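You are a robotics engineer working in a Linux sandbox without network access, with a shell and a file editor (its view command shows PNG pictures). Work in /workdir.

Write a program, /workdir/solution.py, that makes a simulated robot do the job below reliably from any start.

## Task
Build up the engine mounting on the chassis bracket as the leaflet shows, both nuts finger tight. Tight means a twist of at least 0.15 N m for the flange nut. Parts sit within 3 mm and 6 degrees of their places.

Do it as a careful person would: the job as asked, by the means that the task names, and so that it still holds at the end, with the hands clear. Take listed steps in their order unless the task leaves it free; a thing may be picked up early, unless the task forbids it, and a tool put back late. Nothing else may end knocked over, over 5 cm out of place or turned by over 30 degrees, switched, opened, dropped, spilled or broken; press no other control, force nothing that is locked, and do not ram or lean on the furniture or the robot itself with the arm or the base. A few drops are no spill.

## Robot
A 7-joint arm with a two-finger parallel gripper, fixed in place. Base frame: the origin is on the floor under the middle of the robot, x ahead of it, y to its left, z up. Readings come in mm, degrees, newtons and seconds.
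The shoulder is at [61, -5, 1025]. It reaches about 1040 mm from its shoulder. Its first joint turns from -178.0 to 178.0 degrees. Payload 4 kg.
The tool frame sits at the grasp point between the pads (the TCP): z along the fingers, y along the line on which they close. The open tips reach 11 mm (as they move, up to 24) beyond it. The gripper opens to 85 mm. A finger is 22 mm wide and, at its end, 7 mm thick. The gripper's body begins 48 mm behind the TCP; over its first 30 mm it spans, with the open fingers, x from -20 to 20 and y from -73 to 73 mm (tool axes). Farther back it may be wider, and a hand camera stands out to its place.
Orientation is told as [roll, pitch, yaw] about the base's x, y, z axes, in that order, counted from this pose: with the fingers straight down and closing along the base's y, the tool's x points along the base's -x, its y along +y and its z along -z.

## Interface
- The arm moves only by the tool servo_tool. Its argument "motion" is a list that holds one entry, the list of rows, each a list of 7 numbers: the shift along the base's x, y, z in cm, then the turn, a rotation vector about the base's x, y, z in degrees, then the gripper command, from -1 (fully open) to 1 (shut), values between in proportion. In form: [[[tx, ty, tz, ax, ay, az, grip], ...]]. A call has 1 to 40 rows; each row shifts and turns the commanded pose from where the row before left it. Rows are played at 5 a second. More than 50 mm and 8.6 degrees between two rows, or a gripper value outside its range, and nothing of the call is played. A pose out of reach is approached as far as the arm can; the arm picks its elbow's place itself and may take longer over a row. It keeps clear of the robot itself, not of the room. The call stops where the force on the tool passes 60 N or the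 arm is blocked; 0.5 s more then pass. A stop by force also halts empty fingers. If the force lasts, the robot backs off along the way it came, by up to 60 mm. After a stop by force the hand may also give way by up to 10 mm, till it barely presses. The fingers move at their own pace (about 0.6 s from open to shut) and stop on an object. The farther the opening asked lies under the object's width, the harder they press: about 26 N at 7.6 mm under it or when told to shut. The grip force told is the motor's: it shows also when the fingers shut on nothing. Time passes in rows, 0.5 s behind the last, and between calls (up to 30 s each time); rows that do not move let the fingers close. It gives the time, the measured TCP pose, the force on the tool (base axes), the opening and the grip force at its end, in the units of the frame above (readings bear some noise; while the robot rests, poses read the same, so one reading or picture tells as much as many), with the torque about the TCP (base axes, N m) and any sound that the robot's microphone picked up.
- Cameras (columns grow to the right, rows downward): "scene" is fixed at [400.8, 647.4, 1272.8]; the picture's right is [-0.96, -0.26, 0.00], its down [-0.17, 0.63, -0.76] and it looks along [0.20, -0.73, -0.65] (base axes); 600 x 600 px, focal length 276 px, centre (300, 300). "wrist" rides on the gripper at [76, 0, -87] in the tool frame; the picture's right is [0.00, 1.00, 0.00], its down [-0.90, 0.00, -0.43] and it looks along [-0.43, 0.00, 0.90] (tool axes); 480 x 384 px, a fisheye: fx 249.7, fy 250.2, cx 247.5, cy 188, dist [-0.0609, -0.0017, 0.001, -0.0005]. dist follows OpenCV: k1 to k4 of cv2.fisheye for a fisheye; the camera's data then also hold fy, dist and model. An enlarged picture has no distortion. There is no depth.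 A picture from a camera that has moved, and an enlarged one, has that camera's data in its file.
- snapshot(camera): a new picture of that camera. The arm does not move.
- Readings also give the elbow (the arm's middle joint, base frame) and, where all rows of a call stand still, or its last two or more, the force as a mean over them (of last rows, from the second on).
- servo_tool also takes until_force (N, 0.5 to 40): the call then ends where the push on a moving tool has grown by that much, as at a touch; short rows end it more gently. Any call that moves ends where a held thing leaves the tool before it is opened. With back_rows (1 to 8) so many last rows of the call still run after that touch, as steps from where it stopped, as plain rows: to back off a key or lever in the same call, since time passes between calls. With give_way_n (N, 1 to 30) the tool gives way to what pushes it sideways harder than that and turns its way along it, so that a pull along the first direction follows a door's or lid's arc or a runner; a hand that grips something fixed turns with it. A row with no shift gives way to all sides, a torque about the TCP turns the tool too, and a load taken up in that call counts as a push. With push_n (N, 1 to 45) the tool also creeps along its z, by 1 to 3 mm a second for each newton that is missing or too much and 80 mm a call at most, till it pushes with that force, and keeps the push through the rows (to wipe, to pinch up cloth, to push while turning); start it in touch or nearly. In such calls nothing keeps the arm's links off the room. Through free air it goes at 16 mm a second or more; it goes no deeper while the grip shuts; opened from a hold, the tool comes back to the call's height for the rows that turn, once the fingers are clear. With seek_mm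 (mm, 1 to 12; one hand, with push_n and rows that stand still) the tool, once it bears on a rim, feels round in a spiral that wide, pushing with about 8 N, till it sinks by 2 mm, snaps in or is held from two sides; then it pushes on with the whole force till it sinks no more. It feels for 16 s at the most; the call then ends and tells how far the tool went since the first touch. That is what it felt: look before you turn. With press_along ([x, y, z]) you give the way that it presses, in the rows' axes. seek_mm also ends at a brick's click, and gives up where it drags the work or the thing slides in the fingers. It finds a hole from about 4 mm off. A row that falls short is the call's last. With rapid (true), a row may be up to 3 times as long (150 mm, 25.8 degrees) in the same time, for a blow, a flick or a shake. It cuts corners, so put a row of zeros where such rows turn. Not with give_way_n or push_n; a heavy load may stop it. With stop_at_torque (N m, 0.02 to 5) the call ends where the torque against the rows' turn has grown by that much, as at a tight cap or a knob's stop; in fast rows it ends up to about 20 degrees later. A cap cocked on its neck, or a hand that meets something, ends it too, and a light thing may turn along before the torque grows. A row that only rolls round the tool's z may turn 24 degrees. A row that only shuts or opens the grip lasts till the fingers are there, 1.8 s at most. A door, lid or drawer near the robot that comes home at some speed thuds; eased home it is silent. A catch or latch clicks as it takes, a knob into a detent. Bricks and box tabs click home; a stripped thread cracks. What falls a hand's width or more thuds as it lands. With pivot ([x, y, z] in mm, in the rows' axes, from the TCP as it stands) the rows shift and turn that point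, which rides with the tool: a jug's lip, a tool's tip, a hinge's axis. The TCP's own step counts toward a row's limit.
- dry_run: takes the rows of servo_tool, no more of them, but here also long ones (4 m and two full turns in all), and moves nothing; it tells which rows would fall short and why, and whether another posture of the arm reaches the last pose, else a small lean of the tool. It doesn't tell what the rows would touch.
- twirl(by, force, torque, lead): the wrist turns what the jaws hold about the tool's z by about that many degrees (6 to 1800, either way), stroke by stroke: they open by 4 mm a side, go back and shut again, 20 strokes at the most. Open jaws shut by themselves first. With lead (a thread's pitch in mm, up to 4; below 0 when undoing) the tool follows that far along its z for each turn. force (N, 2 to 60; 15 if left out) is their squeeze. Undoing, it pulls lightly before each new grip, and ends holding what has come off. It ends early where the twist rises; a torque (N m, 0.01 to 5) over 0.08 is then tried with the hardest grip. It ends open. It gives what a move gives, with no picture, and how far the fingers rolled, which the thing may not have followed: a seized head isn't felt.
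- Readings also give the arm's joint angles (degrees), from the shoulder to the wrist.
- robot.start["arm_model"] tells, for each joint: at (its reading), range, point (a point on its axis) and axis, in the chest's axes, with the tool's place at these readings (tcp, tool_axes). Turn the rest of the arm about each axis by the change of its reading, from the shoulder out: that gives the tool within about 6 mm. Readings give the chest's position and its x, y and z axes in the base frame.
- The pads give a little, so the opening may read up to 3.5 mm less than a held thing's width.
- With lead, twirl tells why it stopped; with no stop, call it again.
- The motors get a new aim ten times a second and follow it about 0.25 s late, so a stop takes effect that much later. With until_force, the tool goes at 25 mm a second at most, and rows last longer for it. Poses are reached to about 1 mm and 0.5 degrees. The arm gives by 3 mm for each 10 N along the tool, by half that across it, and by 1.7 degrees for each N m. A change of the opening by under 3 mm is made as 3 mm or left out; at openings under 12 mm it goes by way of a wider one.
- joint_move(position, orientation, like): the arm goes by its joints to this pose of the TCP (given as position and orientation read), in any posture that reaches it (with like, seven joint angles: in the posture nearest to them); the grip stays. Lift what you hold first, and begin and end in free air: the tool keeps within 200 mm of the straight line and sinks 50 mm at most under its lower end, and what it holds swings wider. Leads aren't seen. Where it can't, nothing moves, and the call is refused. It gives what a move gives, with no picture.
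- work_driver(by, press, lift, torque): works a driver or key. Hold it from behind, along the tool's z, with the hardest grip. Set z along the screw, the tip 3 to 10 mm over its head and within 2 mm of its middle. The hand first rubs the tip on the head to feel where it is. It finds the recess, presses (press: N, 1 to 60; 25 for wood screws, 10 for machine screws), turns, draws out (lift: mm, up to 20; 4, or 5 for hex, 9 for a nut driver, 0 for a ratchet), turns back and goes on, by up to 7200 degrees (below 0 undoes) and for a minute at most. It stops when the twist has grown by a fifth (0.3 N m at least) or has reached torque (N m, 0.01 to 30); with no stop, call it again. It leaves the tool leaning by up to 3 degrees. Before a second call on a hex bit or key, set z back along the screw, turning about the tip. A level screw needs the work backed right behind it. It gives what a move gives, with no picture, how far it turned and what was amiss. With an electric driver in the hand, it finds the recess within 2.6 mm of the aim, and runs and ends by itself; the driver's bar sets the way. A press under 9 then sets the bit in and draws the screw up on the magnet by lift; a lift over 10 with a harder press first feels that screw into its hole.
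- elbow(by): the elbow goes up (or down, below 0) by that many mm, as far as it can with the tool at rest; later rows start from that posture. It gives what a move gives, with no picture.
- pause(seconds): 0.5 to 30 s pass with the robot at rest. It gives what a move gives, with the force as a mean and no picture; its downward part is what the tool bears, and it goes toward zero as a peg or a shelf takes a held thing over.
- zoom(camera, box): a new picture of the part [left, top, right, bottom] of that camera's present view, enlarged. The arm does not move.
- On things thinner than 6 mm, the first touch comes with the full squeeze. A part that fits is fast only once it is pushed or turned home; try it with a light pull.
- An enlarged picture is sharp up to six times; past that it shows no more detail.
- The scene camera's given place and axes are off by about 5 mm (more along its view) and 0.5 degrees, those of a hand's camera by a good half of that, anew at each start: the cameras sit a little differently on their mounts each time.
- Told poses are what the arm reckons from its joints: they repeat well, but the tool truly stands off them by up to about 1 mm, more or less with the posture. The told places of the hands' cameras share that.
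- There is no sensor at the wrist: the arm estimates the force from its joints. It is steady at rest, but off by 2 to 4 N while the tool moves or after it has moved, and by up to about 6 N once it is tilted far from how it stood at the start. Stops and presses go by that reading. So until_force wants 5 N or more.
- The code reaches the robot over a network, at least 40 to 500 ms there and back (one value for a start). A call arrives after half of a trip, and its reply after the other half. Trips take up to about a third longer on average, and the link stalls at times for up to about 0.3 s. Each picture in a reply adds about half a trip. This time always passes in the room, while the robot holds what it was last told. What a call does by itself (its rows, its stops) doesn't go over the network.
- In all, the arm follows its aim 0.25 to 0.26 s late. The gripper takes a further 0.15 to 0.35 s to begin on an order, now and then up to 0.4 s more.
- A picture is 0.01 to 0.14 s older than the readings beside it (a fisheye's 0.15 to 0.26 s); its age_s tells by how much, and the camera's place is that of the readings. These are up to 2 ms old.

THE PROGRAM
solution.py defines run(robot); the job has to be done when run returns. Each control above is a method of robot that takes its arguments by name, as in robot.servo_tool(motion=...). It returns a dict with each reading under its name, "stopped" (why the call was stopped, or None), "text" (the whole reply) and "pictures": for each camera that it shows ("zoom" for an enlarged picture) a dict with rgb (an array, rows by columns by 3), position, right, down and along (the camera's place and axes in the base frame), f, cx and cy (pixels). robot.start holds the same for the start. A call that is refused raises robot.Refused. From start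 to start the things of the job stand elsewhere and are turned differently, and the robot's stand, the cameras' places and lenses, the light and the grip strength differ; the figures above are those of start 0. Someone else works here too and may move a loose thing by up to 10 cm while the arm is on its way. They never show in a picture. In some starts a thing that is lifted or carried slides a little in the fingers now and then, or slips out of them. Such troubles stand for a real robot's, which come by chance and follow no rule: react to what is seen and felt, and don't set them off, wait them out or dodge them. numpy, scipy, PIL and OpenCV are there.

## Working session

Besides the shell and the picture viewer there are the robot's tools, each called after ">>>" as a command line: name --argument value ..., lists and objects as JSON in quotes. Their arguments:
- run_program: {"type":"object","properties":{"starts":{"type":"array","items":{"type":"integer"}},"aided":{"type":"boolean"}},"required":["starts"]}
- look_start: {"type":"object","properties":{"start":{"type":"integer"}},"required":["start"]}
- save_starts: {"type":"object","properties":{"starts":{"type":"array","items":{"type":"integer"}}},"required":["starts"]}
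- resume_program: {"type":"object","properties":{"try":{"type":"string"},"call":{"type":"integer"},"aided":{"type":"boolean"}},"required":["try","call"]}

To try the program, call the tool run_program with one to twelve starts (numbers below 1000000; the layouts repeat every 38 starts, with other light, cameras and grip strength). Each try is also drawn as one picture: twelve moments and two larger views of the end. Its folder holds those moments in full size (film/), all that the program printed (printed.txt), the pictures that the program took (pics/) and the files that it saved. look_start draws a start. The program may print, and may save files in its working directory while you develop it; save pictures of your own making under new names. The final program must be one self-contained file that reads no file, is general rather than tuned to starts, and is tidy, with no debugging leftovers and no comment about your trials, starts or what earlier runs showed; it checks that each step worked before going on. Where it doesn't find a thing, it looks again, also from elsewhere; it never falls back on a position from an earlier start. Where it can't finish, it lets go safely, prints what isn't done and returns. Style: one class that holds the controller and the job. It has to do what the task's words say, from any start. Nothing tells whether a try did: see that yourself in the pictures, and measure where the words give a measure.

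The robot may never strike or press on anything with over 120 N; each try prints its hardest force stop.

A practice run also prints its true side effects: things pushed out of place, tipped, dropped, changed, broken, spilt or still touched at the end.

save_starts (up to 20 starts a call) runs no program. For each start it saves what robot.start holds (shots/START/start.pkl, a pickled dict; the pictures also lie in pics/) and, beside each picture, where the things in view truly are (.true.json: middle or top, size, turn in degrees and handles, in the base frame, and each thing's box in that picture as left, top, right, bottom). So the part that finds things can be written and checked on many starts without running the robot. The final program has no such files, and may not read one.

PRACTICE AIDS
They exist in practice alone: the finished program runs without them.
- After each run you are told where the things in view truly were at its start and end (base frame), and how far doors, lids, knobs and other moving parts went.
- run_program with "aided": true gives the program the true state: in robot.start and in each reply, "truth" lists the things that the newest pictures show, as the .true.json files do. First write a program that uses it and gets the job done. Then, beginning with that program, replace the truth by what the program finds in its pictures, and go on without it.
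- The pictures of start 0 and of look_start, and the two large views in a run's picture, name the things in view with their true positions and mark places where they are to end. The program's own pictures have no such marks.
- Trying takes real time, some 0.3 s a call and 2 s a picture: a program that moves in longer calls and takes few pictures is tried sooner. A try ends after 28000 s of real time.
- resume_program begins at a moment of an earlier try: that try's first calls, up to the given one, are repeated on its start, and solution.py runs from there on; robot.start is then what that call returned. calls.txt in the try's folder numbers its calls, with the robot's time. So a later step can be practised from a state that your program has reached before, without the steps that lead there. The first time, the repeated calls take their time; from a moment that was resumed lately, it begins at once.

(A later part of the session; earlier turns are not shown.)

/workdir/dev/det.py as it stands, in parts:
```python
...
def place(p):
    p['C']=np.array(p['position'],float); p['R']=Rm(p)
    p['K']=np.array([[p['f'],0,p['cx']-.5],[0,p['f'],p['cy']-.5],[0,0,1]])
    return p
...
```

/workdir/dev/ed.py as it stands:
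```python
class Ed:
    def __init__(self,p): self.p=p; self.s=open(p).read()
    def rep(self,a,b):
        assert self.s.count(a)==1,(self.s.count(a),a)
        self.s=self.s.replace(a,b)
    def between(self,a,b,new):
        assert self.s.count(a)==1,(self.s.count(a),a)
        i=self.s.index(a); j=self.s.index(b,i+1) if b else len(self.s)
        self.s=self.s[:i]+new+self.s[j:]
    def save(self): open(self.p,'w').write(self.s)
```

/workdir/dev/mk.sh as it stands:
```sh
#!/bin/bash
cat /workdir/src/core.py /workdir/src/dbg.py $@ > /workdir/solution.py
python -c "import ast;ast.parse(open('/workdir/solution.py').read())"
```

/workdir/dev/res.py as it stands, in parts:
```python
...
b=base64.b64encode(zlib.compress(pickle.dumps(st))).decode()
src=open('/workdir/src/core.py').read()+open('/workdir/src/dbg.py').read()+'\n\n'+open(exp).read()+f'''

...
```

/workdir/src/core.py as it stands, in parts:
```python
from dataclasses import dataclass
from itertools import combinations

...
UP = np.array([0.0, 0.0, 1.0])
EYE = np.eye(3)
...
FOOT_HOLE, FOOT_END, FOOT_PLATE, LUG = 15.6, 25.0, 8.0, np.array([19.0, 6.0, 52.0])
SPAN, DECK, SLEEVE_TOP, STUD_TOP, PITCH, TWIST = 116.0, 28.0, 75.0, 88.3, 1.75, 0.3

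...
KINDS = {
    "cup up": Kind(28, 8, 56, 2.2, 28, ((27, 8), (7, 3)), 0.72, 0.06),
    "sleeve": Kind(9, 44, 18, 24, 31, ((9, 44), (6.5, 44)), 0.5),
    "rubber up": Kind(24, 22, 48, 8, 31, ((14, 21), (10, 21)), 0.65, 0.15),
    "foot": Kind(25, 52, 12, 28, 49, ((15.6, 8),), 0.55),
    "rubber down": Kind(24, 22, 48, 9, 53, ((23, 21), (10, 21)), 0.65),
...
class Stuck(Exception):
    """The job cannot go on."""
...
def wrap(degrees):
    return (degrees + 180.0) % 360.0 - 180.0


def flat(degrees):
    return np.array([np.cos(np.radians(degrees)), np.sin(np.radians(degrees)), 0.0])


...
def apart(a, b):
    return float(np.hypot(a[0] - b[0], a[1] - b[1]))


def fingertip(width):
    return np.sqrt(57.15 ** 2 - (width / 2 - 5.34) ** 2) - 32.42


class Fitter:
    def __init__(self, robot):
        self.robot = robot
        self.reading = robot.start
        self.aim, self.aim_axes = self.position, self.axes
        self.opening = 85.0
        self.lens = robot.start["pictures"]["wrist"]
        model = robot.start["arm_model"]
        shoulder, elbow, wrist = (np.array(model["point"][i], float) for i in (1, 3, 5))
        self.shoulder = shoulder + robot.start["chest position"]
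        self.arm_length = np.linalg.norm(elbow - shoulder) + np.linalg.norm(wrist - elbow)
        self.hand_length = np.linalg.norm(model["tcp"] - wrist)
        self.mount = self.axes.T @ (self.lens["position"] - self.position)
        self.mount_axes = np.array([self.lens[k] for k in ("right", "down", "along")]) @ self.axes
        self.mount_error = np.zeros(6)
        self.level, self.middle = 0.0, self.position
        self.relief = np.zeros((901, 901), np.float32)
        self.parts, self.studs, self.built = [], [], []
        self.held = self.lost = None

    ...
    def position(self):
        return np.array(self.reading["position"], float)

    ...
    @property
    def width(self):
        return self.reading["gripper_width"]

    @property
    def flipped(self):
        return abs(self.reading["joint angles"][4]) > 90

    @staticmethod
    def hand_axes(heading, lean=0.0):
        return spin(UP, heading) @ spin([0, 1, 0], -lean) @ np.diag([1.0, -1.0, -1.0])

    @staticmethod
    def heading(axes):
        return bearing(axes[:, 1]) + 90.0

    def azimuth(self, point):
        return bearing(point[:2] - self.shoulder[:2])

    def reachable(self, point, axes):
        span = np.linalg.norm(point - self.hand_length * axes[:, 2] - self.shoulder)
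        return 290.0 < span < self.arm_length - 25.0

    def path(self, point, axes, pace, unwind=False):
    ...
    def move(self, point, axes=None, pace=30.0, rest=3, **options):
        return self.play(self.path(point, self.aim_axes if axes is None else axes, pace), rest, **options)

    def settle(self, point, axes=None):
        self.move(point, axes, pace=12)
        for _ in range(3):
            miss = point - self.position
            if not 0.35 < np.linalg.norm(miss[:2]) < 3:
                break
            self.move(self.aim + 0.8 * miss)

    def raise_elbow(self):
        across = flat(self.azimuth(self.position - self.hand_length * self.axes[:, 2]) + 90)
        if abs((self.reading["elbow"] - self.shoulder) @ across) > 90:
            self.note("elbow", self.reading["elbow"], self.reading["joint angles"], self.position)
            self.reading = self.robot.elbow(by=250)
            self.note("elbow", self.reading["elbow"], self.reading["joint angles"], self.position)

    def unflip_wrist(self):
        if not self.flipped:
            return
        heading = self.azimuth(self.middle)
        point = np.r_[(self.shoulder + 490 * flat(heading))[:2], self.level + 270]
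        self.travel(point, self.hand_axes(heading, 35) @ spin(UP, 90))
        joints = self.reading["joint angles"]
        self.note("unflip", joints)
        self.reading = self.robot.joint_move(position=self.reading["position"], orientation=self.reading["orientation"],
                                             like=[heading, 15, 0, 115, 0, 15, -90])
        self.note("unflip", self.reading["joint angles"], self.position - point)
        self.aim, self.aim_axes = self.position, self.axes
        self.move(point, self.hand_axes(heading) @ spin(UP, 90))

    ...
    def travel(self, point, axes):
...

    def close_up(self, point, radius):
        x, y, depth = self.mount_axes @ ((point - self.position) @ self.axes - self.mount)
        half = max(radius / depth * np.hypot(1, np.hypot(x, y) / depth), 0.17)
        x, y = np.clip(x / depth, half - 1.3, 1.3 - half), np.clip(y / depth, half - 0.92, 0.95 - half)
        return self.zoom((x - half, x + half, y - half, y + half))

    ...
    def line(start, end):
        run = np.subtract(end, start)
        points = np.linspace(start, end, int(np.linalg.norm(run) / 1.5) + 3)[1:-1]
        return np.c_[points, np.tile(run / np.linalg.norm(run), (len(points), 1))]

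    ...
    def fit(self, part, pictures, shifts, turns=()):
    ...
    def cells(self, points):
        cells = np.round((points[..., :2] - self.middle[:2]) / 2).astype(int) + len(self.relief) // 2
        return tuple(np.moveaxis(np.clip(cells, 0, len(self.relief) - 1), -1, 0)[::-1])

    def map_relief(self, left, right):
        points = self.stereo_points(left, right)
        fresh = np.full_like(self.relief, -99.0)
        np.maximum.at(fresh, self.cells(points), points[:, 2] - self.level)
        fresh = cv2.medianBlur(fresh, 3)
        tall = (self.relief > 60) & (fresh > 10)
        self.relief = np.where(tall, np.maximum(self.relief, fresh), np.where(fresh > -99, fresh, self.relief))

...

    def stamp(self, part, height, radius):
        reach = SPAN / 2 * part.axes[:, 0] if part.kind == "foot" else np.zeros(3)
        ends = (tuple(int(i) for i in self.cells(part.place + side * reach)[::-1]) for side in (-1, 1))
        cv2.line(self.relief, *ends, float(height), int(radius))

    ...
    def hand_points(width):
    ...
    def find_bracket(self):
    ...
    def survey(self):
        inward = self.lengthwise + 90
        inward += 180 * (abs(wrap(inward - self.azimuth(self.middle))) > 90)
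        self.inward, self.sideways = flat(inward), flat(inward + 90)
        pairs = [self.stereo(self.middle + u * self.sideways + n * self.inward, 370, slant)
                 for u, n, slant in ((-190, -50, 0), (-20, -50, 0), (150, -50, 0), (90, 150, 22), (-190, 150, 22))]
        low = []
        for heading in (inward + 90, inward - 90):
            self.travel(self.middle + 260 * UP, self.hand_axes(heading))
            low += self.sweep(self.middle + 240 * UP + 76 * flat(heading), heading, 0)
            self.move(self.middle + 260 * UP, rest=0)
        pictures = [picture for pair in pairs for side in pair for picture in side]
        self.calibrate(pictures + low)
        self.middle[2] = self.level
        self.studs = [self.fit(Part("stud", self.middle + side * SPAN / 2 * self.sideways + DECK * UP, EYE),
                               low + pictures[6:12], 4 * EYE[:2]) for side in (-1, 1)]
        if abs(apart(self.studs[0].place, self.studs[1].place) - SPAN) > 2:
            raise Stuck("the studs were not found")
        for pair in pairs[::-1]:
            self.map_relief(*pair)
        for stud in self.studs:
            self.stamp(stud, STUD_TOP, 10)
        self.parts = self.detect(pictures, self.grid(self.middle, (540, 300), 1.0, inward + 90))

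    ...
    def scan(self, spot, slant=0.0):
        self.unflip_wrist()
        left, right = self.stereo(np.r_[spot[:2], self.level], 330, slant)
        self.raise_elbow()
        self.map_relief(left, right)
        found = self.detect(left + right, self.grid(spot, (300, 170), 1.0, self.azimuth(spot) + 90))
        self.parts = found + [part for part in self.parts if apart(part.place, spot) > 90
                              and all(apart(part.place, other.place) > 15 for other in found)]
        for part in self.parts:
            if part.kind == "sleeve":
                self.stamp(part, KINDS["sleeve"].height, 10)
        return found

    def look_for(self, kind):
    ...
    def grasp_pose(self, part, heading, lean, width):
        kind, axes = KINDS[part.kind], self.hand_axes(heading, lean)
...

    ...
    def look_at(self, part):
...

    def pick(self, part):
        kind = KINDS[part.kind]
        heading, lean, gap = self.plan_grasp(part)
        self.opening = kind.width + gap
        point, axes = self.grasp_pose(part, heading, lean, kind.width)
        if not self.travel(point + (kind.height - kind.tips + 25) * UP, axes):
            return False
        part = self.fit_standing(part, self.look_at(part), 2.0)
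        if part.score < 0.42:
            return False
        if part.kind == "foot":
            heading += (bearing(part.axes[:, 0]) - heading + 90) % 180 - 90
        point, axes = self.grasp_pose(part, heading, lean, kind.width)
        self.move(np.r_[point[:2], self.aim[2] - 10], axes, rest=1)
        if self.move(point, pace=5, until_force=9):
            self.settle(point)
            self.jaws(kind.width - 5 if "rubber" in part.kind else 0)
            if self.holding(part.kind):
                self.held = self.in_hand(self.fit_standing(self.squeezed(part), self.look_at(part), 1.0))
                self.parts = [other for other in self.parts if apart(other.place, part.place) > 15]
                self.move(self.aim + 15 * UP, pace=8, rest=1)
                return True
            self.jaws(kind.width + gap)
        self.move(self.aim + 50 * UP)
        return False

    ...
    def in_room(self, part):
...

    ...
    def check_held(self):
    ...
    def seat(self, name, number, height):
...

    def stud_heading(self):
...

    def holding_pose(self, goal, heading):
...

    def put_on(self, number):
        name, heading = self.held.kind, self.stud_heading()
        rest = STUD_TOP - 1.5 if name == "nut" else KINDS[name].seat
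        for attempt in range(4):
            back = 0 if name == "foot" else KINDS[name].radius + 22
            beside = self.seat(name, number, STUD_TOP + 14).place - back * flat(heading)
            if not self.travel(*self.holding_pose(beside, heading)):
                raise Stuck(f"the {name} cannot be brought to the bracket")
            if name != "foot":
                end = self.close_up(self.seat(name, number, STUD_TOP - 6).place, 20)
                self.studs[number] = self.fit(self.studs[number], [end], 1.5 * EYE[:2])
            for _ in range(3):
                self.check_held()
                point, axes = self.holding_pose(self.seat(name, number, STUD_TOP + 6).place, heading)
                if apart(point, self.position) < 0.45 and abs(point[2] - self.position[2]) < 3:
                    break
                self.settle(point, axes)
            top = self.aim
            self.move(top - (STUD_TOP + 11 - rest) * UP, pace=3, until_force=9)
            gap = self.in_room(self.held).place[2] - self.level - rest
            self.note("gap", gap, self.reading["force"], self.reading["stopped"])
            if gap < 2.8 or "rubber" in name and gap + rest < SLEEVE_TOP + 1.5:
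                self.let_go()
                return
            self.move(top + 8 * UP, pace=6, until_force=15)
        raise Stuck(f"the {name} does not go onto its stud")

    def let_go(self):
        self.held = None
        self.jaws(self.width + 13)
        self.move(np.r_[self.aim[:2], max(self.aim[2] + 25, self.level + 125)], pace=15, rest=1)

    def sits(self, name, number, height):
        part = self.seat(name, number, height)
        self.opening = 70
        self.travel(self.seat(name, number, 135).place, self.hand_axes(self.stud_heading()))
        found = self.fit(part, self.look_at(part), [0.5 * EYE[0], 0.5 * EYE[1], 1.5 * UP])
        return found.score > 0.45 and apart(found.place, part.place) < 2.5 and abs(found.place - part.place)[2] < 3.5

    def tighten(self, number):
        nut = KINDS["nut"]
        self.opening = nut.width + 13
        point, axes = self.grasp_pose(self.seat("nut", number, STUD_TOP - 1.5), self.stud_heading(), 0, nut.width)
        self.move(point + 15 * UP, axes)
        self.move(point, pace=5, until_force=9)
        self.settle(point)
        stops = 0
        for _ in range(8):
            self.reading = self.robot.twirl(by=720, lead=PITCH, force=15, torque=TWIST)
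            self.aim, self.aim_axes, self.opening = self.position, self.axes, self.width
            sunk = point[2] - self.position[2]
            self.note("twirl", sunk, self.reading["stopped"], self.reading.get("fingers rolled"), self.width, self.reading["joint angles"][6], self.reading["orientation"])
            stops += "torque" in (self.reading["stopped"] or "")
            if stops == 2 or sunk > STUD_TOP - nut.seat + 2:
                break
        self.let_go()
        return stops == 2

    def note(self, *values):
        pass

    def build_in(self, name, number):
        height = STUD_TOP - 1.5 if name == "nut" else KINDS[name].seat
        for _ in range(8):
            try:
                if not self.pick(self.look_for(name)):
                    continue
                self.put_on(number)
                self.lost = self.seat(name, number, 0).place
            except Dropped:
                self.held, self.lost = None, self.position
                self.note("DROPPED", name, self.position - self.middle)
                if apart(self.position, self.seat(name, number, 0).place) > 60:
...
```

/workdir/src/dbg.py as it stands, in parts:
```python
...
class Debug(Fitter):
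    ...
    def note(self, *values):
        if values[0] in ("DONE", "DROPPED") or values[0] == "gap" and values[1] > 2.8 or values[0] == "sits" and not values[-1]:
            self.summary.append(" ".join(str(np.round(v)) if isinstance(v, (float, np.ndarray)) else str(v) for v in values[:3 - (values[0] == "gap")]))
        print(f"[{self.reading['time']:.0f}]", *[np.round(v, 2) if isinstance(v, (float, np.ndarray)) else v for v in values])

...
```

View /workdir/runs/019_start4/film.png

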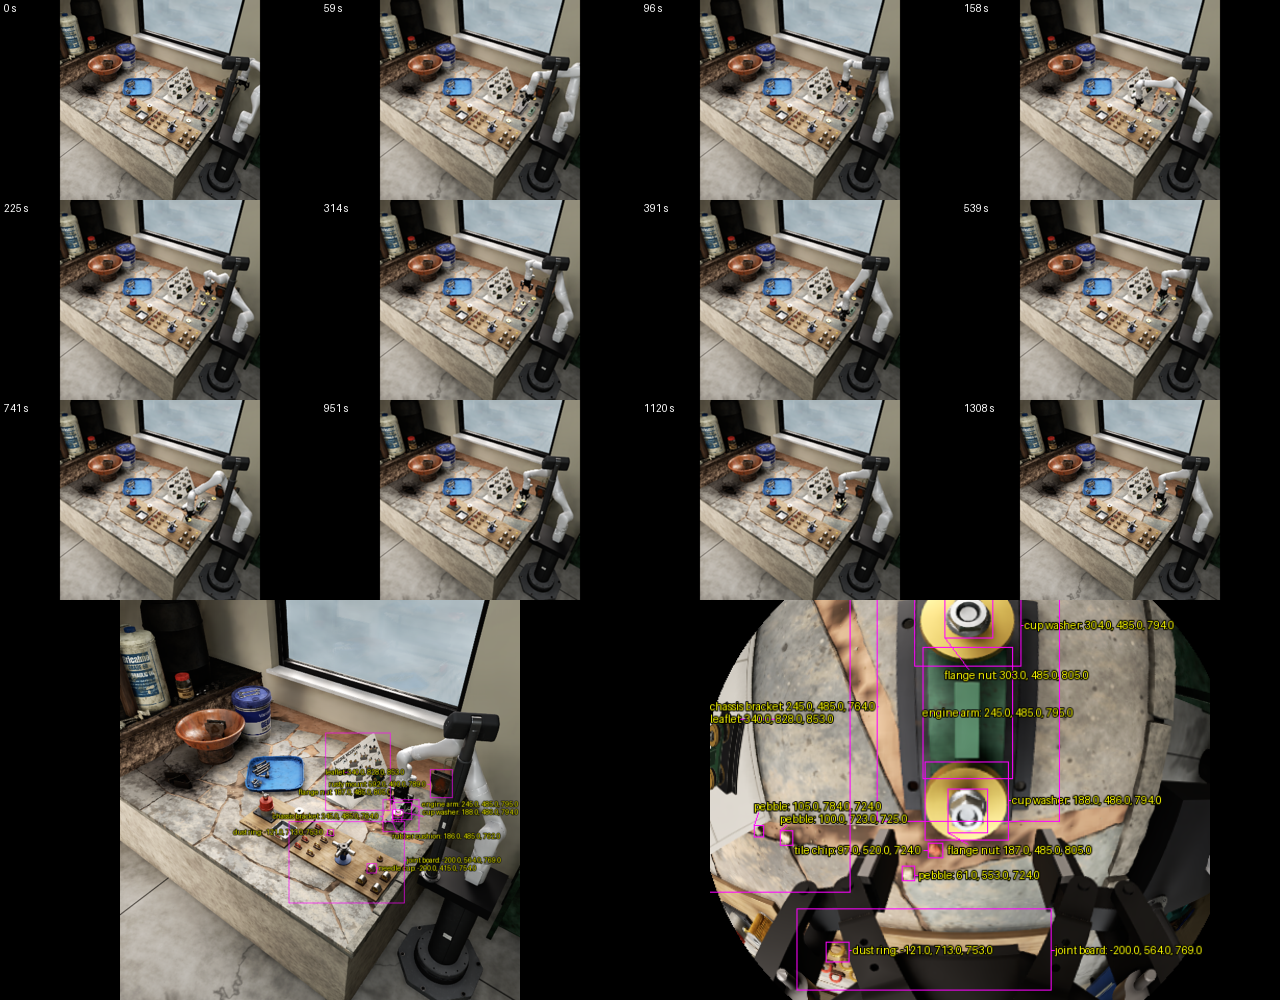

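```bash
cd /workdir && cat shots/4/pics/000_scene.true.json 2>/dev/null | python -m json.tool | head -80; ls shots/4 shots/4/pics; cat exp/nut2.py exp/flip.py; cat dev/fits.py
```

```text
shots/4:
pics
start.pkl

shots/4/pics:
000_scene.json
000_scene.png
000_wrist.json
000_wrist.png
def experiment(f):
    r = f.robot
    held = f.held
    def show(tag):
        nut = f.in_room(held)
        print(tag, "z", round(nut.place[2] - f.level, 2), f.position, f.reading["orientation"], f.reading["force"], f.reading["ft_torque"], f.width, f.reading["grip_force"], f.reading["joint angles"][6], "|", f.reading["stopped"], f.reading.get("fingers rolled"), f.reading.get("strokes"), f.reading["time"])
    def look(z):
        p = f.close_up(np.r_[f.studs[0].place[:2], f.level + z + 7], 24)
        f.fit(Part("nut", np.r_[f.studs[0].place[:2], f.level + z], EYE), [p], EYE)
    def sync():
        f.aim, f.aim_axes, f.opening = f.position, f.axes, f.width
    show("start")
    look(86.7)
    p0, a0 = f.aim.copy(), f.aim_axes.copy()
    f.jaws(36)
    f.move(f.aim + 20 * UP)
    look(86.7)
    print(r.snapshot(camera="wrist").get("truth"))
    f.settle(p0)
    for torque in (0.3, 0.3, 0.3, 0.3, 0.5, 0.8):
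        f.reading = r.twirl(by=1440, lead=1.75, torque=torque, force=15)
        show(f"twirl {torque}")
        look(78)
        print([(t.get("name"), {k: v for k, v in t.items() if k not in ("name", "box")}) for t in r.snapshot(camera="wrist").get("truth", []) if "nut" in str(t)])
    print(f.reading["text"])
    sync()
    f.jaws(0)
    show("shut")
    for i in range(8):
        f.move(f.aim, spin(UP, 2) @ f.aim_axes)
        show("undo")
    f.jaws(45)
    f.move(f.aim + 30 * UP)
def experiment(f):
    f.build_in("sleeve", 1)
    f.build_in("rubber up", 0)
    f.build_in("rubber up", 1)
    f.note("J", f.reading["joint angles"])
from h import *
import re
run=sys.argv[1]; s=int(re.search(r'start(\d+)',run).group(1))
f=fitter(0); L=pickle.load(open(f'/workdir/runs/{run}/log.pkl','rb'))
idx=[int(a) for a in sys.argv[2:]] or range(len(L['fits']))
size=480 if len(idx)<=12 else 300 if len(idx)<=30 else 190
ims=[]
for i in idx:
    a,b,pics,_,_=L['fits'][i]; p=pics[0]
    im=cv2.resize(p['rgb'],(size,size*p['rgb'].shape[0]//p['rgb'].shape[1]),interpolation=cv2.INTER_AREA); k=size/p['rgb'].shape[1]
    pts,_=f.visible_creases(b['kind'],b['place'],b['axes'],p)
    for q in (f.project(p,b['place']+pts@b['axes'].T)+.5)*k-.5: cv2.circle(im,tuple(np.round(q*8).astype(int)),6 if size>200 else 3,(255,0,255),-1,cv2.LINE_AA,3)
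    cv2.putText(im,f"{i} {b['kind']} {b['score']:.2f}",(2,14),0,0.5,(0,255,0),1); ims.append(im)
montage(ims,{480:4,300:6,190:10}[size])Expecting value: line 1 column 1 (char 0)
```

```bash
cd /workdir && grep -h "twirl" runs/019_start11/printed.txt runs/019_start7/printed.txt | cut -c1-330; grep -h -A3 "undo\|shut" runs/01[2-5]*/printed.txt | cut -c1-250 | head -40; cat dev/h.py; ls shots/4/pics pics | head; find . -name "*.true.json" | head -3
```

```text
[850] twirl 2.6 None 720.0 29.2 -38.7 [0.1, -0.3, 89.6]
[908] twirl 6.2 None 720.0 29.2 -39.9 [0.4, -0.6, 89.7]
[956] twirl 6.6 the twist at the wrist rose to the torque asked for 359.0 30.0 -18.9 [0.7, -1.2, 115.7]
[1033] twirl 4.4 the twist at the wrist rose to the torque asked for 678.0 32.0 -113.3 [0.1, 0.6, 3.4]
[1160] twirl 2.7 None 720.0 31.2 -47.6 [0.1, -0.7, 90.2]
[1218] twirl 5.4 None 720.0 29.6 -48.8 [0.8, -0.5, 90.1]
[1266] twirl 7.2 the twist at the wrist rose to the torque asked for 384.0 30.0 -37.3 [0.3, -0.7, 103.6]
[1300] twirl 6.7 the twist at the wrist rose to the torque asked for 172.0 32.4 -41.7 [0.2, -1.1, 97.5]
[886] twirl 3.52 None 720.0 33.7 -49.9 [0.5, -0.1, 135.0]
[945] twirl 7.22 None 720.0 32.4 -51.4 [0.8, -0.2, 134.9]
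[985] twirl 9.42 the twist at the wrist rose to the torque asked for 401.0 29.5 -39.0 [0.8, -0.5, 149.7]
[1019] twirl 9.82 the twist at the wrist rose to the torque asked for 301.0 29.5 -144.4 [0.2, 1.3, 27.6]
[1154] twirl 3.92 None 720.0 32.4 -59.7 [0.0, -0.5, 135.1]
[1212] twirl 8.02 None 720.0 29.2 -58.8 [-0.2, -1.2, 135.2]
[1252] twirl 9.72 the twist at the wrist rose to the torque asked for 349.0 29.5 -13.6 [-0.8, -1.2, -169.7]
[1263] twirl 9.72 the twist at the wrist rose to the torque asked for 1.0 29.5 -15.2 [-0.5, -1.3, -171.4]
shut z 78.41 [ 584.7 -253.   827.3] [-0.5, -1.1, -33.5] [1.5, 0.1, 2.2] [-0.55, -0.17, -0.13] 19.0 41.1 148.5 | None None None 929.4
undo z 78.42 [ 584.7 -253.   827.3] [-0.7, -1.1, -31.7] [2.2, -2.7, 2.5] [0.04, -0.17, -0.1] 19.0 40.7 150.0 | None None None 930.8
undo z 78.41 [ 584.7 -253.   827.3] [-0.5, -1.1, -29.8] [1.5, -0.6, 2.7] [-0.42, -0.14, -0.14] 19.0 40.8 151.7 | None None None 932.2
undo z 78.42 [ 584.7 -253.   827.3] [-0.7, -1.1, -27.7] [2.8, -1.7, 1.9] [-0.11, -0.01, -0.1] 19.0 40.0 153.5 | None None None 933.6
undo z 78.41 [ 584.7 -253.   827.3] [-0.5, -1.1, -25.4] [2.2, -2.2, 2.1] [0.02, -0.11, -0.17] 19.0 40.7 155.6 | None None None 935.0
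undo z 77.41 [ 584.3 -252.5  826.3] [-0.5, -0.9, -23.8] [1.3, 0.1, -0.2] [-0.07, 0.02, -0.19] 20.4 40.9 -151.5 | None None None 946.4
undo z 77.41 [ 584.3 -252.5  826.3] [-0.4, -0.9, -22.3] [0.7, -0.6, -0.1] [-0.02, -0.06, -0.43] 20.7 40.7 -150.1 | None None None 947.8
undo z 77.41 [ 584.3 -252.4  826.3] [-0.7, -0.7, -20.2] [-0.4, 0.8, 0.9] [-0.06, -0.09, -0.21] 20.7 40.5 -148.6 | None None None 949.2
undo z 77.41 [ 584.4 -252.5  826.3] [-0.6, -0.7, -18.2] [0.8, 1.8, -0.6] [-0.19, -0.03, -0.29] 20.7 40.6 -146.7 | None None None 950.6
[952]   jaws 45 44.9 0.0 [-0.6, 1.5, -1.6]
import sys,pickle,time,numpy as np,cv2
sys.path.insert(0,'/workdir/dev'); sys.path.insert(0,'/workdir/src')
from geo import montage
import core
from core import *
np.set_printoptions(suppress=True,linewidth=200,precision=2)
STARTS=(0,1,2,3,4,5,6,12,14,15,19)
class R: pass
def fitter(s):
    r=R(); r.start=pickle.load(open(f'/workdir/shots/{s}/start.pkl','rb')); return Fitter(r)
def survey(s,cal=True):
    f=fitter(s); L=pickle.load(open(f'/workdir/runs/010_start{s}/log.pkl','rb'))
    f.middle,f.inward=L['middle'],L['inward']; f.level=f.middle[2]
    P=[p for pair in L['pairs'] for side in pair for p in side]; low=[p for side in L['low'] for p in side]
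    if cal:
        x=pickle.load(open('/workdir/dev/cal.pkl','rb'))[s]; f.mount_error,f.level=x[:6],x[6]; f.middle[2]=f.level
        for p in P+low: f.place_camera(p,f.mount_error)
    return f,L,P,low
def draw(f,kind,place,axes,p,size=240,r=42,label=''):
    pts,_=f.visible_creases(kind,place,axes,p)
    mid=place+axes[:,2]*{'sleeve':25,'stud':45,'foot':15}.get(kind,8)
    c=f.project(p,mid); k=size/(2*r*p['K'][0,0]/np.linalg.norm(mid-p['eye']))
    M=np.array([[k,0,size/2-k*c[0]],[0,k,size/2-k*c[1]]])
    im=cv2.warpAffine(p['rgb'],M,(size,size),flags=cv2.INTER_CUBIC)
    for q in f.project(p,place+pts@axes.T)@M[:,:2].T+M[:,2]: cv2.circle(im,tuple(np.round(q*8).astype(int)),4,(255,0,255),-1,cv2.LINE_AA,3)
    cv2.putText(im,label,(2,14),0,0.45,(0,255,0),1)
    return im
pics:

shots/4/pics:
000_scene.json
000_scene.png
000_wrist.json
000_wrist.png
```

```bash
cd /workdir && cat > /tmp/e1.py <<'EOF'
import sys; sys.path.insert(0,'/workdir/dev')
from ed import Ed
e=Ed('/workdir/src/core.py')
e.rep('''            self.note("elbow", self.reading["elbow"], self.reading["joint angles"], self.position)
            self.reading = self.robot.elbow(by=250)
            self.note("elbow", self.reading["elbow"], self.reading["joint angles"], self.position)
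''','''            self.reading = self.robot.elbow(by=250)
''')
e.between('''        joints = self.reading["joint angles"]
        self.note("unflip", joints)''','''        self.aim, self.aim_axes = self.position, self.axes
        self.move(point, self.hand_axes(heading) @''','''        with suppress(self.robot.Refused):
            self.reading = self.robot.joint_move(position=self.reading["position"], like=[heading, 15, 0, 115, 0, 15, -90],
                                                 orientation=self.reading["orientation"])
''')
e.rep('from dataclasses import dataclass\n','from contextlib import suppress\nfrom dataclasses import dataclass\n')
e.between('    def stamp(self','    @staticmethod\n    def hand_points','''    def stamp(self, part, height, radius, reach=SPAN / 2):
        reach = reach * part.axes[:, 0] * (part.kind == "foot")
        ends = (tuple(int(i) for i in self.cells(part.place + side * reach)[::-1]) for side in (-1, 1))
        cv2.line(self.relief, *ends, float(height), int(radius))

    def stamp_assembly(self):
        for part in self.built:
            kind = KINDS[part.kind]
            if part.kind == "foot":
                self.stamp(part, kind.seat + FOOT_PLATE, kind.radius)
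                self.stamp(part, kind.seat + kind.height, LUG[1] + 2, LUG[0] - 4)
            else:
                self.stamp(part, kind.seat + kind.height, kind.radius)
        for stud in self.studs:
            self.stamp(stud, STUD_TOP + 4, 10)

''')
e.rep('''        for stud in self.studs:
            self.stamp(stud, STUD_TOP, 10)
''','''        self.stamp_assembly()
''')
e.rep('''        self.map_relief(left, right)
        found =''','''        self.map_relief(left, right)
        self.stamp_assembly()
        found =''')
e.rep('''                self.parts = [other for other in self.parts if apart(other.place, part.place) > 15]
''','''                self.parts = [other for other in self.parts if apart(other.place, part.place) > 15]
                self.origin = self.aim, self.aim_axes
''')
e.rep("self.held = self.lost = None","self.held = self.origin = self.lost = None")
e.between('    def put_on(self','    def let_go','''    def plan_placing(self, goal):
        along = self.stud_heading()
        body = self.hand_points(self.width + 13)
        body = body[body[:, 2] < fingertip(self.width) - 25]
        headings = along + np.arange(0, 360, 180 if self.held.kind == "foot" else 15)
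        poses = [self.holding_pose(goal, heading) for heading in headings]
        rooms = self.room(np.array([point + body @ axes.T for point, axes in poses]))
        merits = [min(room, 4) - abs(wrap(heading - along)) / 100
                  - 10 * (abs(wrap(heading - self.azimuth(goal))) > 140 or not self.reachable(point + 80 * UP, axes))
                  for heading, room, (point, axes) in zip(headings, rooms, poses)]
        return headings[np.argmax(merits)]

    def put_on(self, number):
        name = self.held.kind
        rest = STUD_END if name == "nut" else KINDS[name].seat
        heading = self.plan_placing(self.seat(name, number, rest).place)
        for attempt in range(4):
            if attempt:
                beside = self.seat(name, number, STUD_TOP + 26).place - (KINDS[name].radius + 22) * flat(heading)
                self.travel(*self.holding_pose(beside, heading))
                self.sight_stud(number)
            if not self.travel(*self.holding_pose(self.seat(name, number, STUD_TOP + 12).place, heading)):
                raise Stuck(f"the {name} cannot be brought to the bracket")
            for _ in range(3):
                self.check_held()
                point, axes = self.holding_pose(self.seat(name, number, STUD_TOP + 6).place, heading)
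                if apart(point, self.position) < 0.45 and abs(point[2] - self.position[2]) < 3:
                    break
                self.settle(point, axes)
            top = self.aim
            self.move(top - (STUD_TOP + 11 - rest) * UP, pace=3, until_force=9)
            gap = self.in_room(self.held).place[2] - self.level - rest
            self.note("gap", gap, self.reading["force"], self.reading["stopped"])
            if gap < 2.8 or "rubber" in name and gap + rest < SLEEVE_TOP + 1.5:
                self.let_go()
                return
            self.move(top + 8 * UP, pace=6, until_force=15)
        raise Stuck(f"the {name} does not go onto its stud")

    def sight_stud(self, number):
        end = self.close_up(self.seat("stud", number, STUD_TOP - 6).place, 20)
        self.studs[number] = self.fit(self.studs[number], [end], 1.5 * EYE[:2])

''')
e.rep("SPAN, DECK, SLEEVE_TOP, STUD_TOP, PITCH, TWIST = 116.0, 28.0, 75.0, 88.3, 1.75, 0.3","SPAN, DECK, SLEEVE_TOP, STUD_END, STUD_TOP, PITCH = 116.0, 28.0, 75.0, 86.8, 88.3, 1.75")
e.save()
EOF
python /tmp/e1.py; grep -h "fit.* stud" runs/019*/printed.txt | awk '{gsub(/[\[\]]/," "); print $4,$6,$7}' | python -c "
import sys,numpy as np
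a=np.loadtxt(sys.stdin); print(len(a), a.mean(0), a.std(0), abs(a).max(0))"; grep -h "fit.* stud" runs/019_start6/printed.txt runs/019_start7/printed.txt | cut -c1-70
```

```text
72 [0.82763889 0.05458333 0.00180556] [0.05655609 0.20999297 0.18926265] [0.97 0.64 0.58]
[125]   fit2 stud 0.92 shift [-0.01  0.33 -0.  ] turn [0. 0. 0.] w 54.
[177]   fit8 stud 0.69 shift [0.27 0.06 0.13] turn [0. 0. 0.] w 54.9
[239]   fit15 stud 0.85 shift [0.08 0.14 0.  ] turn [0. 0. 0.] w 17.6
[304]   fit22 stud 0.84 shift [-0.06  0.23 -0.  ] turn [0. 0. 0.] w 17
[350]   fit28 stud 0.75 shift [-0.29 -0.31 -0.  ] turn [0. 0. 0.] w 45
[409]   fit35 stud 0.76 shift [-0.24  0.33  0.  ] turn [0. 0. 0.] w 45
[523]   fit47 stud 0.78 shift [-0.05  0.16 -0.  ] turn [0. 0. 0.] w 45
[578]   fit56 stud 0.79 shift [-0.15 -0.09 -0.  ] turn [0. 0. 0.] w 46
[630]   fit63 stud 0.81 shift [0.12 0.13 0.  ] turn [0. 0. 0.] w 54.3
[690]   fit70 stud 0.78 shift [ 0.14 -0.19 -0.04] turn [0. 0. 0.] w 53
[757]   fit77 stud 0.8 shift [ 0.09 -0.26 -0.  ] turn [0. 0. 0.] w 19.
[988]   fit85 stud 0.77 shift [ 0.27 -0.16  0.  ] turn [0. 0. 0.] w 21
[141]   fit2 stud 0.92 shift [ 0.36  0.18 -0.  ] turn [0. 0. 0.] w 54.
[203]   fit9 stud 0.92 shift [ 0.47 -0.03 -0.  ] turn [0. 0. 0.] w 55.
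[256]   fit15 stud 0.87 shift [-0.13 -0.03  0.  ] turn [0. 0. 0.] w 18
[314]   fit22 stud 0.92 shift [-0.22 -0.   -0.06] turn [0. 0. 0.] w 17
[385]   fit29 stud 0.79 shift [ 0.04  0.02 -0.01] turn [0. 0. 0.] w 45
[452]   fit36 stud 0.89 shift [0.37 0.27 0.03] turn [0. 0. 0.] w 45.2
[561]   fit47 stud 0.81 shift [-0.14  0.03 -0.  ] turn [0. 0. 0.] w 45
[624]   fit58 stud 0.79 shift [-0.16 -0.12  0.04] turn [0. 0. 0.] w 46
[678]   fit64 stud 0.81 shift [-0.03 -0.04  0.  ] turn [0. 0. 0.] w 54
[734]   fit71 stud 0.87 shift [-0.04  0.13 -0.  ] turn [0. 0. 0.] w 54
[792]   fit77 stud 0.78 shift [ 0.05 -0.01  0.  ] turn [0. 0. 0.] w 21
[1063]   fit85 stud 0.81 shift [ 0.34  0.08 -0.  ] turn [0. 0. 0.] w 2
```

```bash
cd /workdir && cat > /tmp/e2.py <<'EOF'
import sys; sys.path.insert(0,'/workdir/dev')
from ed import Ed
e=Ed('/workdir/src/core.py')
e.between('    def put_on(self','    def sight_stud','''    def put_on(self, number):
        name = self.held.kind
        rest = STUD_END if name == "nut" else KINDS[name].seat
        hover = self.seat(name, number, STUD_TOP + 7).place
        heading = self.plan_placing(self.seat(name, number, rest).place)
        for attempt in range(4):
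            if attempt and name != "foot":
                self.travel(*self.holding_pose(hover + 20 * UP - (KINDS[name].radius + 22) * flat(heading), heading))
                self.sight_stud(number)
                hover = self.seat(name, number, STUD_TOP + 7).place
            if not self.travel(*self.holding_pose(hover, heading)):
                raise Stuck(f"the {name} cannot be brought to the bracket")
            for _ in range(3):
                self.check_held()
                point, axes = self.holding_pose(hover, heading)
                if apart(point, self.position) < 0.45 and abs(point[2] - self.position[2]) < 3:
                    break
                self.settle(point, axes)
            top = self.aim
            self.move(top - (STUD_TOP + 12 - rest) * UP, pace=3, until_force=9)
            gap = self.in_room(self.held).place[2] - self.level - rest
            self.note("gap", gap, self.reading["force"], self.reading["stopped"])
            if gap < 2.8 or "rubber" in name and gap + rest < SLEEVE_TOP + 1.5:
                self.let_go()
                return
            self.move(top + 8 * UP, pace=6, until_force=15)
        raise Stuck(f"the {name} does not go onto its stud")

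''')
e.between('    def sits(self',None,'''    def sits(self, name, number, height):
        part = self.seat(name, number, height)
        self.opening = 70
        self.travel(self.seat(name, number, 135).place, self.hand_axes(self.stud_heading()))
        found = self.fit(part, self.look_at(part), [0.5 * EYE[0], 0.5 * EYE[1], 1.5 * UP])
        return found.score > 0.45 and apart(found.place, part.place) < 2.5 and abs(found.place - part.place)[2] < 3.5

    def twirl(self, number, height, by, torque):
        self.opening = KINDS["nut"].width + 13
        point, axes = self.grasp_pose(self.seat("nut", number, height), self.stud_heading(), 0, KINDS["nut"].width)
        self.move(point + 15 * UP, axes)
        self.move(point, pace=5, until_force=9)
        self.settle(point)
        self.reading = self.robot.twirl(by=by, lead=PITCH, force=15, torque=torque)
        self.aim, self.aim_axes, self.opening = self.position, self.axes, self.width
        rolled, tight = abs(self.reading["fingers rolled"]), "torque" in (self.reading["stopped"] or "")
        self.note("twirl", point[2] - self.position[2], self.reading["stopped"], rolled, self.width)
        self.move(self.aim + 15 * UP, pace=8, rest=1)
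        return rolled, tight

    def tighten(self, number):
        seat, height = KINDS["nut"].seat, STUD_END
        for torque in (0.3, 0.3, 0.3, 0.3, 0.25, 0.25, 0.22, 0.22):
            rolled, tight = self.twirl(number, height, 720, torque)
            height = max(height - PITCH * rolled / 360, seat)
            if tight and self.sits("nut", number, seat):
                rolled, tight = self.twirl(number, seat, 90, 0.22)
                if tight and rolled < 30:
                    return
        raise Stuck("the nut did not come tight")

    def note(self, *values):
        pass

    def build_in(self, name, number):
        height = STUD_END if name == "nut" else KINDS[name].seat
        for _ in range(8):
            try:
                if not self.pick(self.look_for(name)):
                    continue
                self.put_on(number)
                self.lost = self.seat(name, number, 0).place
            except Dropped:
                self.held, self.lost = None, self.position
                self.note("DROPPED", name, self.position - self.middle)
                if apart(self.position, self.seat(name, number, 0).place) > 60:
                    continue
            if self.sits(name, number, height):
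                break
        else:
            raise Stuck(f"the {name} could not be put in")
        self.lost = None
        if name == "nut":
            self.tighten(number)
        self.built.append(self.seat(name, number, KINDS[name].seat))
        self.stamp_assembly()
        if name not in ("foot", "nut"):
            self.sight_stud(number)

    def stand_back(self):
        if self.held:
            with suppress(Dropped):
                point, axes = self.origin
                self.travel(point + 15 * UP, axes)
                self.move(point, pace=3, until_force=9)
            self.let_go()
        self.opening = max(self.opening, self.width)
        self.move(np.r_[self.aim[:2], max(self.aim[2], self.level + 200)], pace=20)

    def job(self):
        steps = [(name, number) for name in KINDS for number in range(1 if name == "foot" else 2)]
        try:
            self.find_bracket()
            self.survey()
            while steps:
                self.build_in(*steps[0])
                steps.pop(0)
            self.note("DONE")
        except (Stuck, self.robot.Refused) as reason:
            self.note("FAIL", str(reason))
            print(f"Stopped, as {reason}. Not done:", ", ".join(f"{name} {number + 1}" for name, number in steps))
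        self.stand_back()


''')
e.save()
e=Ed('/workdir/src/dbg.py')
e.rep('values[0] in ("DONE", "DROPPED")','values[0] in ("DONE", "DROPPED", "FAIL")')
e.rep('''    def close_up(self''','''    def plan_placing(self, goal):
        r = super().plan_placing(goal)
        self.note("placing", wrap(r - self.stud_heading()), "lean", np.degrees(np.arccos(np.clip(-self.held.axes[2, 2], -1, 1))))
        return r

    def unflip_wrist(self):
        if self.flipped:
            self.note("unflip", self.reading["joint angles"])
        super().unflip_wrist()

    def close_up(self''')
e.save()
EOF
python /tmp/e2.py && dev/mk.sh && grep -o "'fingers rolled'[^,]*," -r runs/*/printed.txt | head -2; sed -i 's/^        elif .\] twirl. in l: show=False/&\n        elif "] placing" in l: show=abs(float(l.split()[2]))>1/' dev/an.py; cat dev/an.py | tail -8
```

```text
runs/014_start2/printed.txt:'fingers rolled': 720.0,
runs/014_start2/printed.txt:'fingers rolled': 720.0,
            show=float(m[2])<0.5 or np.linalg.norm(sh)>2.2 or np.linalg.norm(tu)>2.5
        elif '] gap' in l: show=not -2<float(l.split()[2])<2
        elif '] plan' in l: show=abs(float(re.search(r'\((-?[\d.]+),',l)[1]))>20
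        elif '] twirl' in l: show=False
        elif "] placing" in l: show=abs(float(l.split()[2]))>1
        elif any(w in l for w in ('short','DROPPED','unflip','FAIL','False','extra')): show='elbow' not in l
        if show: print('  ',l[:190])
    print('   twirl',' | '.join(' '.join([l.split()[2],'T' if 'torque' in l else 'None' if ' None ' in l else l.split(None,3)[3][:90],re.search(r'(?:None|for) ([-\d.]+)',l)[1] if re.search(r'(?:None|for) ([-\d.]+)',l) else '']) for l in L if '] twirl' in l))
```

>>> run_program --starts '[0,1,2,8,9,10,12,13]'

```text
start 0: the program ran to its end; ended at 294 s after 188 calls; force stops 0; side effects: none; picture: runs/020_start0/film.png
truly, at the start (base frame, mm): 
truly, at the end (base frame, mm): 
                                                                                                                                                                                                                                                                                                                                                                                                                                                                                                                                                                                                                                                                                                                                                                                                                                                                                                                                                                                                                                                                                                                                                                                                                                                                                                                                                                                                                                                                                                                                                                                                                                                                                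                                                                                                                                                                                                                                                                                                                                                                                                                                                                                                                                                                                                                                                                                                                                                                                                                                                   
['DROPPED cup up [-76. -18.  94.]', 'FAIL no cup up was found']

start 1: the program ran to its end; ended at 1337 s after 589 calls; force stops 0; side effects: none; picture: runs/020_start1/film.png
truly, at the start (base frame, mm): 
truly, at the end (base frame, mm): rubber cushion middle [440.0, 317.0, 762.0], turned 2.0 degrees; cup washer middle [522.0, 234.0, 794.0], turned 131.0 degrees; cup washer middle [440.0, 317.0, 752.0], turned 70.0 degrees; rubber cushion middle [440.0, 316.0, 784.0], turned -174.0 degrees; cup washer middle [440.0, 317.0, 794.0], turned 149.0 degrees; engine arm middle [481.0, 276.0, 795.0], turned -45.0 degrees; flange nut middle [440.0, 317.0, 805.0], turned -78.0 degrees; flange nut middle [522.0, 235.0, 805.0], turned -37.0 degrees; chassis bracket middle [481.0, 276.0, 764.0], turned -45.0 degrees; tile chip middle [401.0, 405.0, 724.0], turned -3.0 degrees; pebble middle [547.0, 547.0, 725.0], turned 8.0 degrees; leaflet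 middle [774.0, 441.0, 853.0], turned -46.0 degrees; rusty mount middle [666.0, -30.0, 789.0], turned 45.0 degrees; dust ring middle [383.0, 696.0, 753.0], turned -135.0 degrees; needle cup middle [117.0, 541.0, 754.0], turned -135.0 degrees; lorry joint cross middle [208.0, 660.0, 814.0], turned -135.0 degrees
                                                                                                                                                                                                                                                                                                                                                                                                                                                                                                                                                                                                                                                                                                                                                                                                                                                                                                                                                                                                                                                                                                                                                                                                                                                                                                                                                                                                                                                                                                                                                                                                                                                                                                                                                                                                                                                                                                                                                                                                                                                                                                                                                                       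                                                                                                                                                                                                                                                                                                                                                                                                                   
['DONE']

start 2: the program ran to its end; ended at 1150 s after 609 calls; force stops 0; side effects: none; picture: runs/020_start2/film.png
truly, at the start (base frame, mm): 
truly, at the end (base frame, mm): cup washer middle [584.0, -137.0, 752.0], turned -166.0 degrees; cup washer middle [585.0, -253.0, 794.0], turned 134.0 degrees; rubber cushion middle [585.0, -138.0, 762.0], turned -48.0 degrees; rubber cushion middle [584.0, -138.0, 784.0], turned 86.0 degrees; cup washer middle [586.0, -137.0, 794.0], turned -175.0 degrees; engine arm middle [584.0, -196.0, 795.0], turned -90.0 degrees; flange nut middle [585.0, -253.0, 805.0], turned 119.0 degrees; flange nut middle [585.0, -137.0, 805.0], turned -121.0 degrees; chassis bracket middle [585.0, -195.0, 764.0], turned -90.0 degrees; tile chip middle [620.0, -47.0, 724.0], turned -48.0 degrees; pebble middle [823.0, -50.0, 725.0], turned -37.0 degrees; leaflet middle [880.0, -280.0, 853.0], turned -90.0 degrees; dust cap middle [436.0, 165.0, 742.0], turned 180.0 degrees; rusty mount middle [500.0, -542.0, 789.0], turned 0.0 degrees; dust ring middle [813.0, 171.0, 753.0], turned 180.0 degrees; needle cup middle [515.0, 250.0, 754.0], turned 180.0 degrees
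                                                                                                                                                                                                                                                                                                                                                                                                                                                                                                                                                                                                                                                                                                                                                                                                                                                                                                                                                                                                                                                                                                                                                                                                                                                                                                                                                                                                                                                                                                                                                                                                                                                                                                                                                                                                                                                                                                                                                                                                                                                                                                                                                                                                                                                                                                                                                                                                                                                                                                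                                                                              
['gap 20.0', 'DONE']

start 8: the program ran to its end; ended at 1478 s after 699 calls; force stops 0; side effects: none; picture: runs/020_start8/film.png
truly, at the start (base frame, mm): 
truly, at the end (base frame, mm): rubber cushion middle [511.0, 316.0, 762.0], turned -140.0 degrees; cup washer middle [593.0, 234.0, 794.0], turned 149.0 degrees; cup washer middle [511.0, 317.0, 752.0], turned 45.0 degrees; cup washer middle [511.0, 317.0, 794.0], turned 171.0 degrees; engine arm middle [552.0, 276.0, 795.0], turned -45.0 degrees; flange nut middle [592.0, 234.0, 805.0], turned 81.0 degrees; flange nut middle [511.0, 317.0, 805.0], turned 140.0 degrees; chassis bracket middle [551.0, 276.0, 764.0], turned -45.0 degrees; tile chip middle [471.0, 405.0, 724.0], turned -3.0 degrees; pebble middle [470.0, 454.0, 724.0], turned -58.0 degrees; pebble middle [617.0, 547.0, 725.0], turned 8.0 degrees; grease nipple middle [247.0, 480.0, 753.0], turned -135.0 degrees; leaflet middle [838.0, 429.0, 853.0], turned -44.0 degrees; pebble middle [664.0, 587.0, 724.0], turned -116.0 degrees; dust cap middle [192.0, 425.0, 742.0], turned -135.0 degrees; rusty mount middle [737.0, -30.0, 789.0], turned 45.0 degrees
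                                                                                                                                                                                                                                                                                                                                                                                                                                                                                                                                                                                                                                                                                                                                                                                                                                                                                                                                                                                                                                                                                                                                                                                                                                                                                                                                                                                                                                                                                                                                                                                                                                                                                                                                                                                                                                                                                                                                                                                                                                                                                                                                                                                                                                                                                                                                                                                                                                                                                                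            
['DROPPED rubber up [ 73. -93. 101.]', 'DROPPED cup down [-192.  128.   38.]', 'DONE']

start 9: the program ran to its end; ended at 1333 s after 715 calls; force stops 0; side effects: none; picture: runs/020_start9/film.png
truly, at the start (base frame, mm): 
truly, at the end (base frame, mm): cup washer middle [558.0, 200.0, 752.0], turned -123.0 degrees; rubber cushion middle [558.0, 199.0, 762.0], turned -111.0 degrees; cup washer middle [557.0, 199.0, 794.0], turned -110.0 degrees; cup washer middle [475.0, 281.0, 752.0], turned -3.0 degrees; rubber cushion middle [476.0, 281.0, 762.0], turned -151.0 degrees; rubber cushion middle [476.0, 280.0, 784.0], turned -164.0 degrees; cup washer middle [475.0, 281.0, 794.0], turned -60.0 degrees; engine arm middle [517.0, 241.0, 795.0], turned -45.0 degrees; flange nut middle [490.0, 537.0, 727.0], turned 130.0 degrees; flange nut middle [558.0, 199.0, 805.0], turned 66.0 degrees; chassis bracket middle [517.0, 240.0, 764.0], turned -45.0 degrees; rusty mount middle [701.0, -65.0, 789.0], turned 45.0 degrees; leaflet middle [806.0, 407.0, 853.0], turned -44.0 degrees; tile chip middle [833.0, 134.0, 723.0], turned -85.0 degrees; pebble middle [582.0, 512.0, 725.0], turned 8.0 degrees; tile chip middle [869.0, 139.0, 725.0], turned -36.0 degrees
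                                                                                                                                                                                                                                                                                                                                                                                                                                                                                                                                                                                                                                                                                                                                                                                                                                                                                                                                                                                                                                                                                                                                                                                                                                                                                                                                                                                                                                                                                                                                                                                                                                                                                                                                                                                                                                                                                                                                                                                                                                                                                                                                                                                                                                                                                                                                                                                                                                                                                                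                                                               
['FAIL the nut did not come tight']

start 10: the program ran to its end; ended at 1178 s after 620 calls; force stops 0; side effects: none; picture: runs/020_start10/film.png
truly, at the start (base frame, mm): 
truly, at the end (base frame, mm): rubber cushion middle [546.0, 282.0, 762.0], turned -90.0 degrees; rubber cushion middle [627.0, 199.0, 784.0], turned -150.0 degrees; cup washer middle [627.0, 200.0, 794.0], turned -127.0 degrees; cup washer middle [546.0, 282.0, 752.0], turned -74.0 degrees; rubber cushion middle [546.0, 281.0, 784.0], turned 146.0 degrees; cup washer middle [545.0, 282.0, 794.0], turned 130.0 degrees; engine arm middle [587.0, 241.0, 795.0], turned -45.0 degrees; flange nut middle [546.0, 282.0, 805.0], turned -97.0 degrees; flange nut middle [628.0, 199.0, 805.0], turned -6.0 degrees; chassis bracket middle [587.0, 240.0, 764.0], turned -45.0 degrees; tile chip middle [507.0, 370.0, 724.0], turned -3.0 degrees; pebble middle [505.0, 419.0, 724.0], turned -58.0 degrees; pebble middle [653.0, 512.0, 725.0], turned 8.0 degrees; pebble middle [699.0, 552.0, 724.0], turned -116.0 degrees; dust cap middle [227.0, 390.0, 742.0], turned -135.0 degrees; leaflet middle [892.0, 416.0, 853.0], turned -41.0 degrees
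                                                                                                                                                                                                                                                                                                                                                                                                                                                                                                                                                                                                                                                                                                                                                                                                                                                                                                                                                                                                                                                                                                                                                                                                                                                                                                                                                                                                                                                                                                                                                                                                                                                                                                                                                                                                                                                                                                                                                                                                                                                                                                                                                                                                                                                                                                                                                                                                                                                                                                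                                                                                          
['DONE']

start 12: the program ran to its end; ended at 1382 s after 613 calls; force stops 0; side effects: none; picture: runs/020_start12/film.png
truly, at the start (base frame, mm): 
truly, at the end (base frame, mm): rubber cushion middle [581.0, 245.0, 762.0], turned 108.0 degrees; cup washer middle [664.0, 164.0, 794.0], turned -124.0 degrees; cup washer middle [581.0, 245.0, 752.0], turned 153.0 degrees; cup washer middle [580.0, 246.0, 794.0], turned -84.0 degrees; engine arm middle [623.0, 205.0, 795.0], turned -45.0 degrees; flange nut middle [663.0, 164.0, 805.0], turned 78.0 degrees; flange nut middle [581.0, 246.0, 805.0], turned 28.0 degrees; chassis bracket middle [622.0, 205.0, 764.0], turned -45.0 degrees; tile chip middle [542.0, 334.0, 724.0], turned -3.0 degrees; pebble middle [540.0, 383.0, 724.0], turned -58.0 degrees; pebble middle [688.0, 476.0, 725.0], turned 8.0 degrees; leaflet middle [903.0, 358.0, 853.0], turned -43.0 degrees; grease nipple middle [317.0, 409.0, 753.0], turned -135.0 degrees; dust cap middle [262.0, 354.0, 742.0], turned -135.0 degrees; rusty mount middle [808.0, -100.0, 789.0], turned 45.0 degrees; dust ring middle [524.0, 625.0, 753.0], turned -135.0 degrees
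                                                                                                                                                                                                                                                                                                                                                                                                                                                                                                                                                                                                                                                                                                                                                                                                                                                                                                                                                                                                                                                                                                                                                                                                                                                                                                                                                                                                                                                                                                                                                                                                                                                                                                                                                                                                                                                                                                                                                                                                                                                                                                                                                                                                                                                                                                                                                                                                                                                                                                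                                                                                          
['DONE']

start 13: the program ran to its end; ended at 1139 s after 631 calls; force stops 0; side effects: none; picture: runs/020_start13/film.png
truly, at the start (base frame, mm): 
truly, at the end (base frame, mm): cup washer middle [593.0, 235.0, 794.0], turned 151.0 degrees; cup washer middle [511.0, 316.0, 752.0], turned -109.0 degrees; rubber cushion middle [511.0, 316.0, 762.0], turned 136.0 degrees; cup washer middle [510.0, 317.0, 794.0], turned -78.0 degrees; engine arm middle [551.0, 276.0, 795.0], turned -45.0 degrees; flange nut middle [593.0, 235.0, 805.0], turned 143.0 degrees; flange nut middle [510.0, 316.0, 805.0], turned -17.0 degrees; chassis bracket middle [552.0, 276.0, 764.0], turned -45.0 degrees; tile chip middle [471.0, 405.0, 724.0], turned -3.0 degrees; pebble middle [618.0, 547.0, 725.0], turned 8.0 degrees; leaflet middle [820.0, 424.0, 853.0], turned -45.0 degrees; rusty mount middle [737.0, -30.0, 789.0], turned 45.0 degrees; dust ring middle [454.0, 696.0, 753.0], turned -135.0 degrees; needle cup middle [188.0, 541.0, 754.0], turned -135.0 degrees; lorry joint cross middle [279.0, 660.0, 814.0], turned -135.0 degrees; joint board middle [293.0, 646.0, 769.0], turned -135.0 degrees
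                                                                                                                                                                                                                                                                                                                                                                                                                                                                                                                                                                                                                                                                                                                                                                                                                                                                                                                                                                                                                                                                                                                                                                                                                                                                                                                                                                                                                                                                                                                                                                                                                                                                                                                                                                                                                                                                                                                                                                                                                                                                                                                                                                                                                                                                                                                                                                                                                                                                                                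                                                                                          
['DONE']
```

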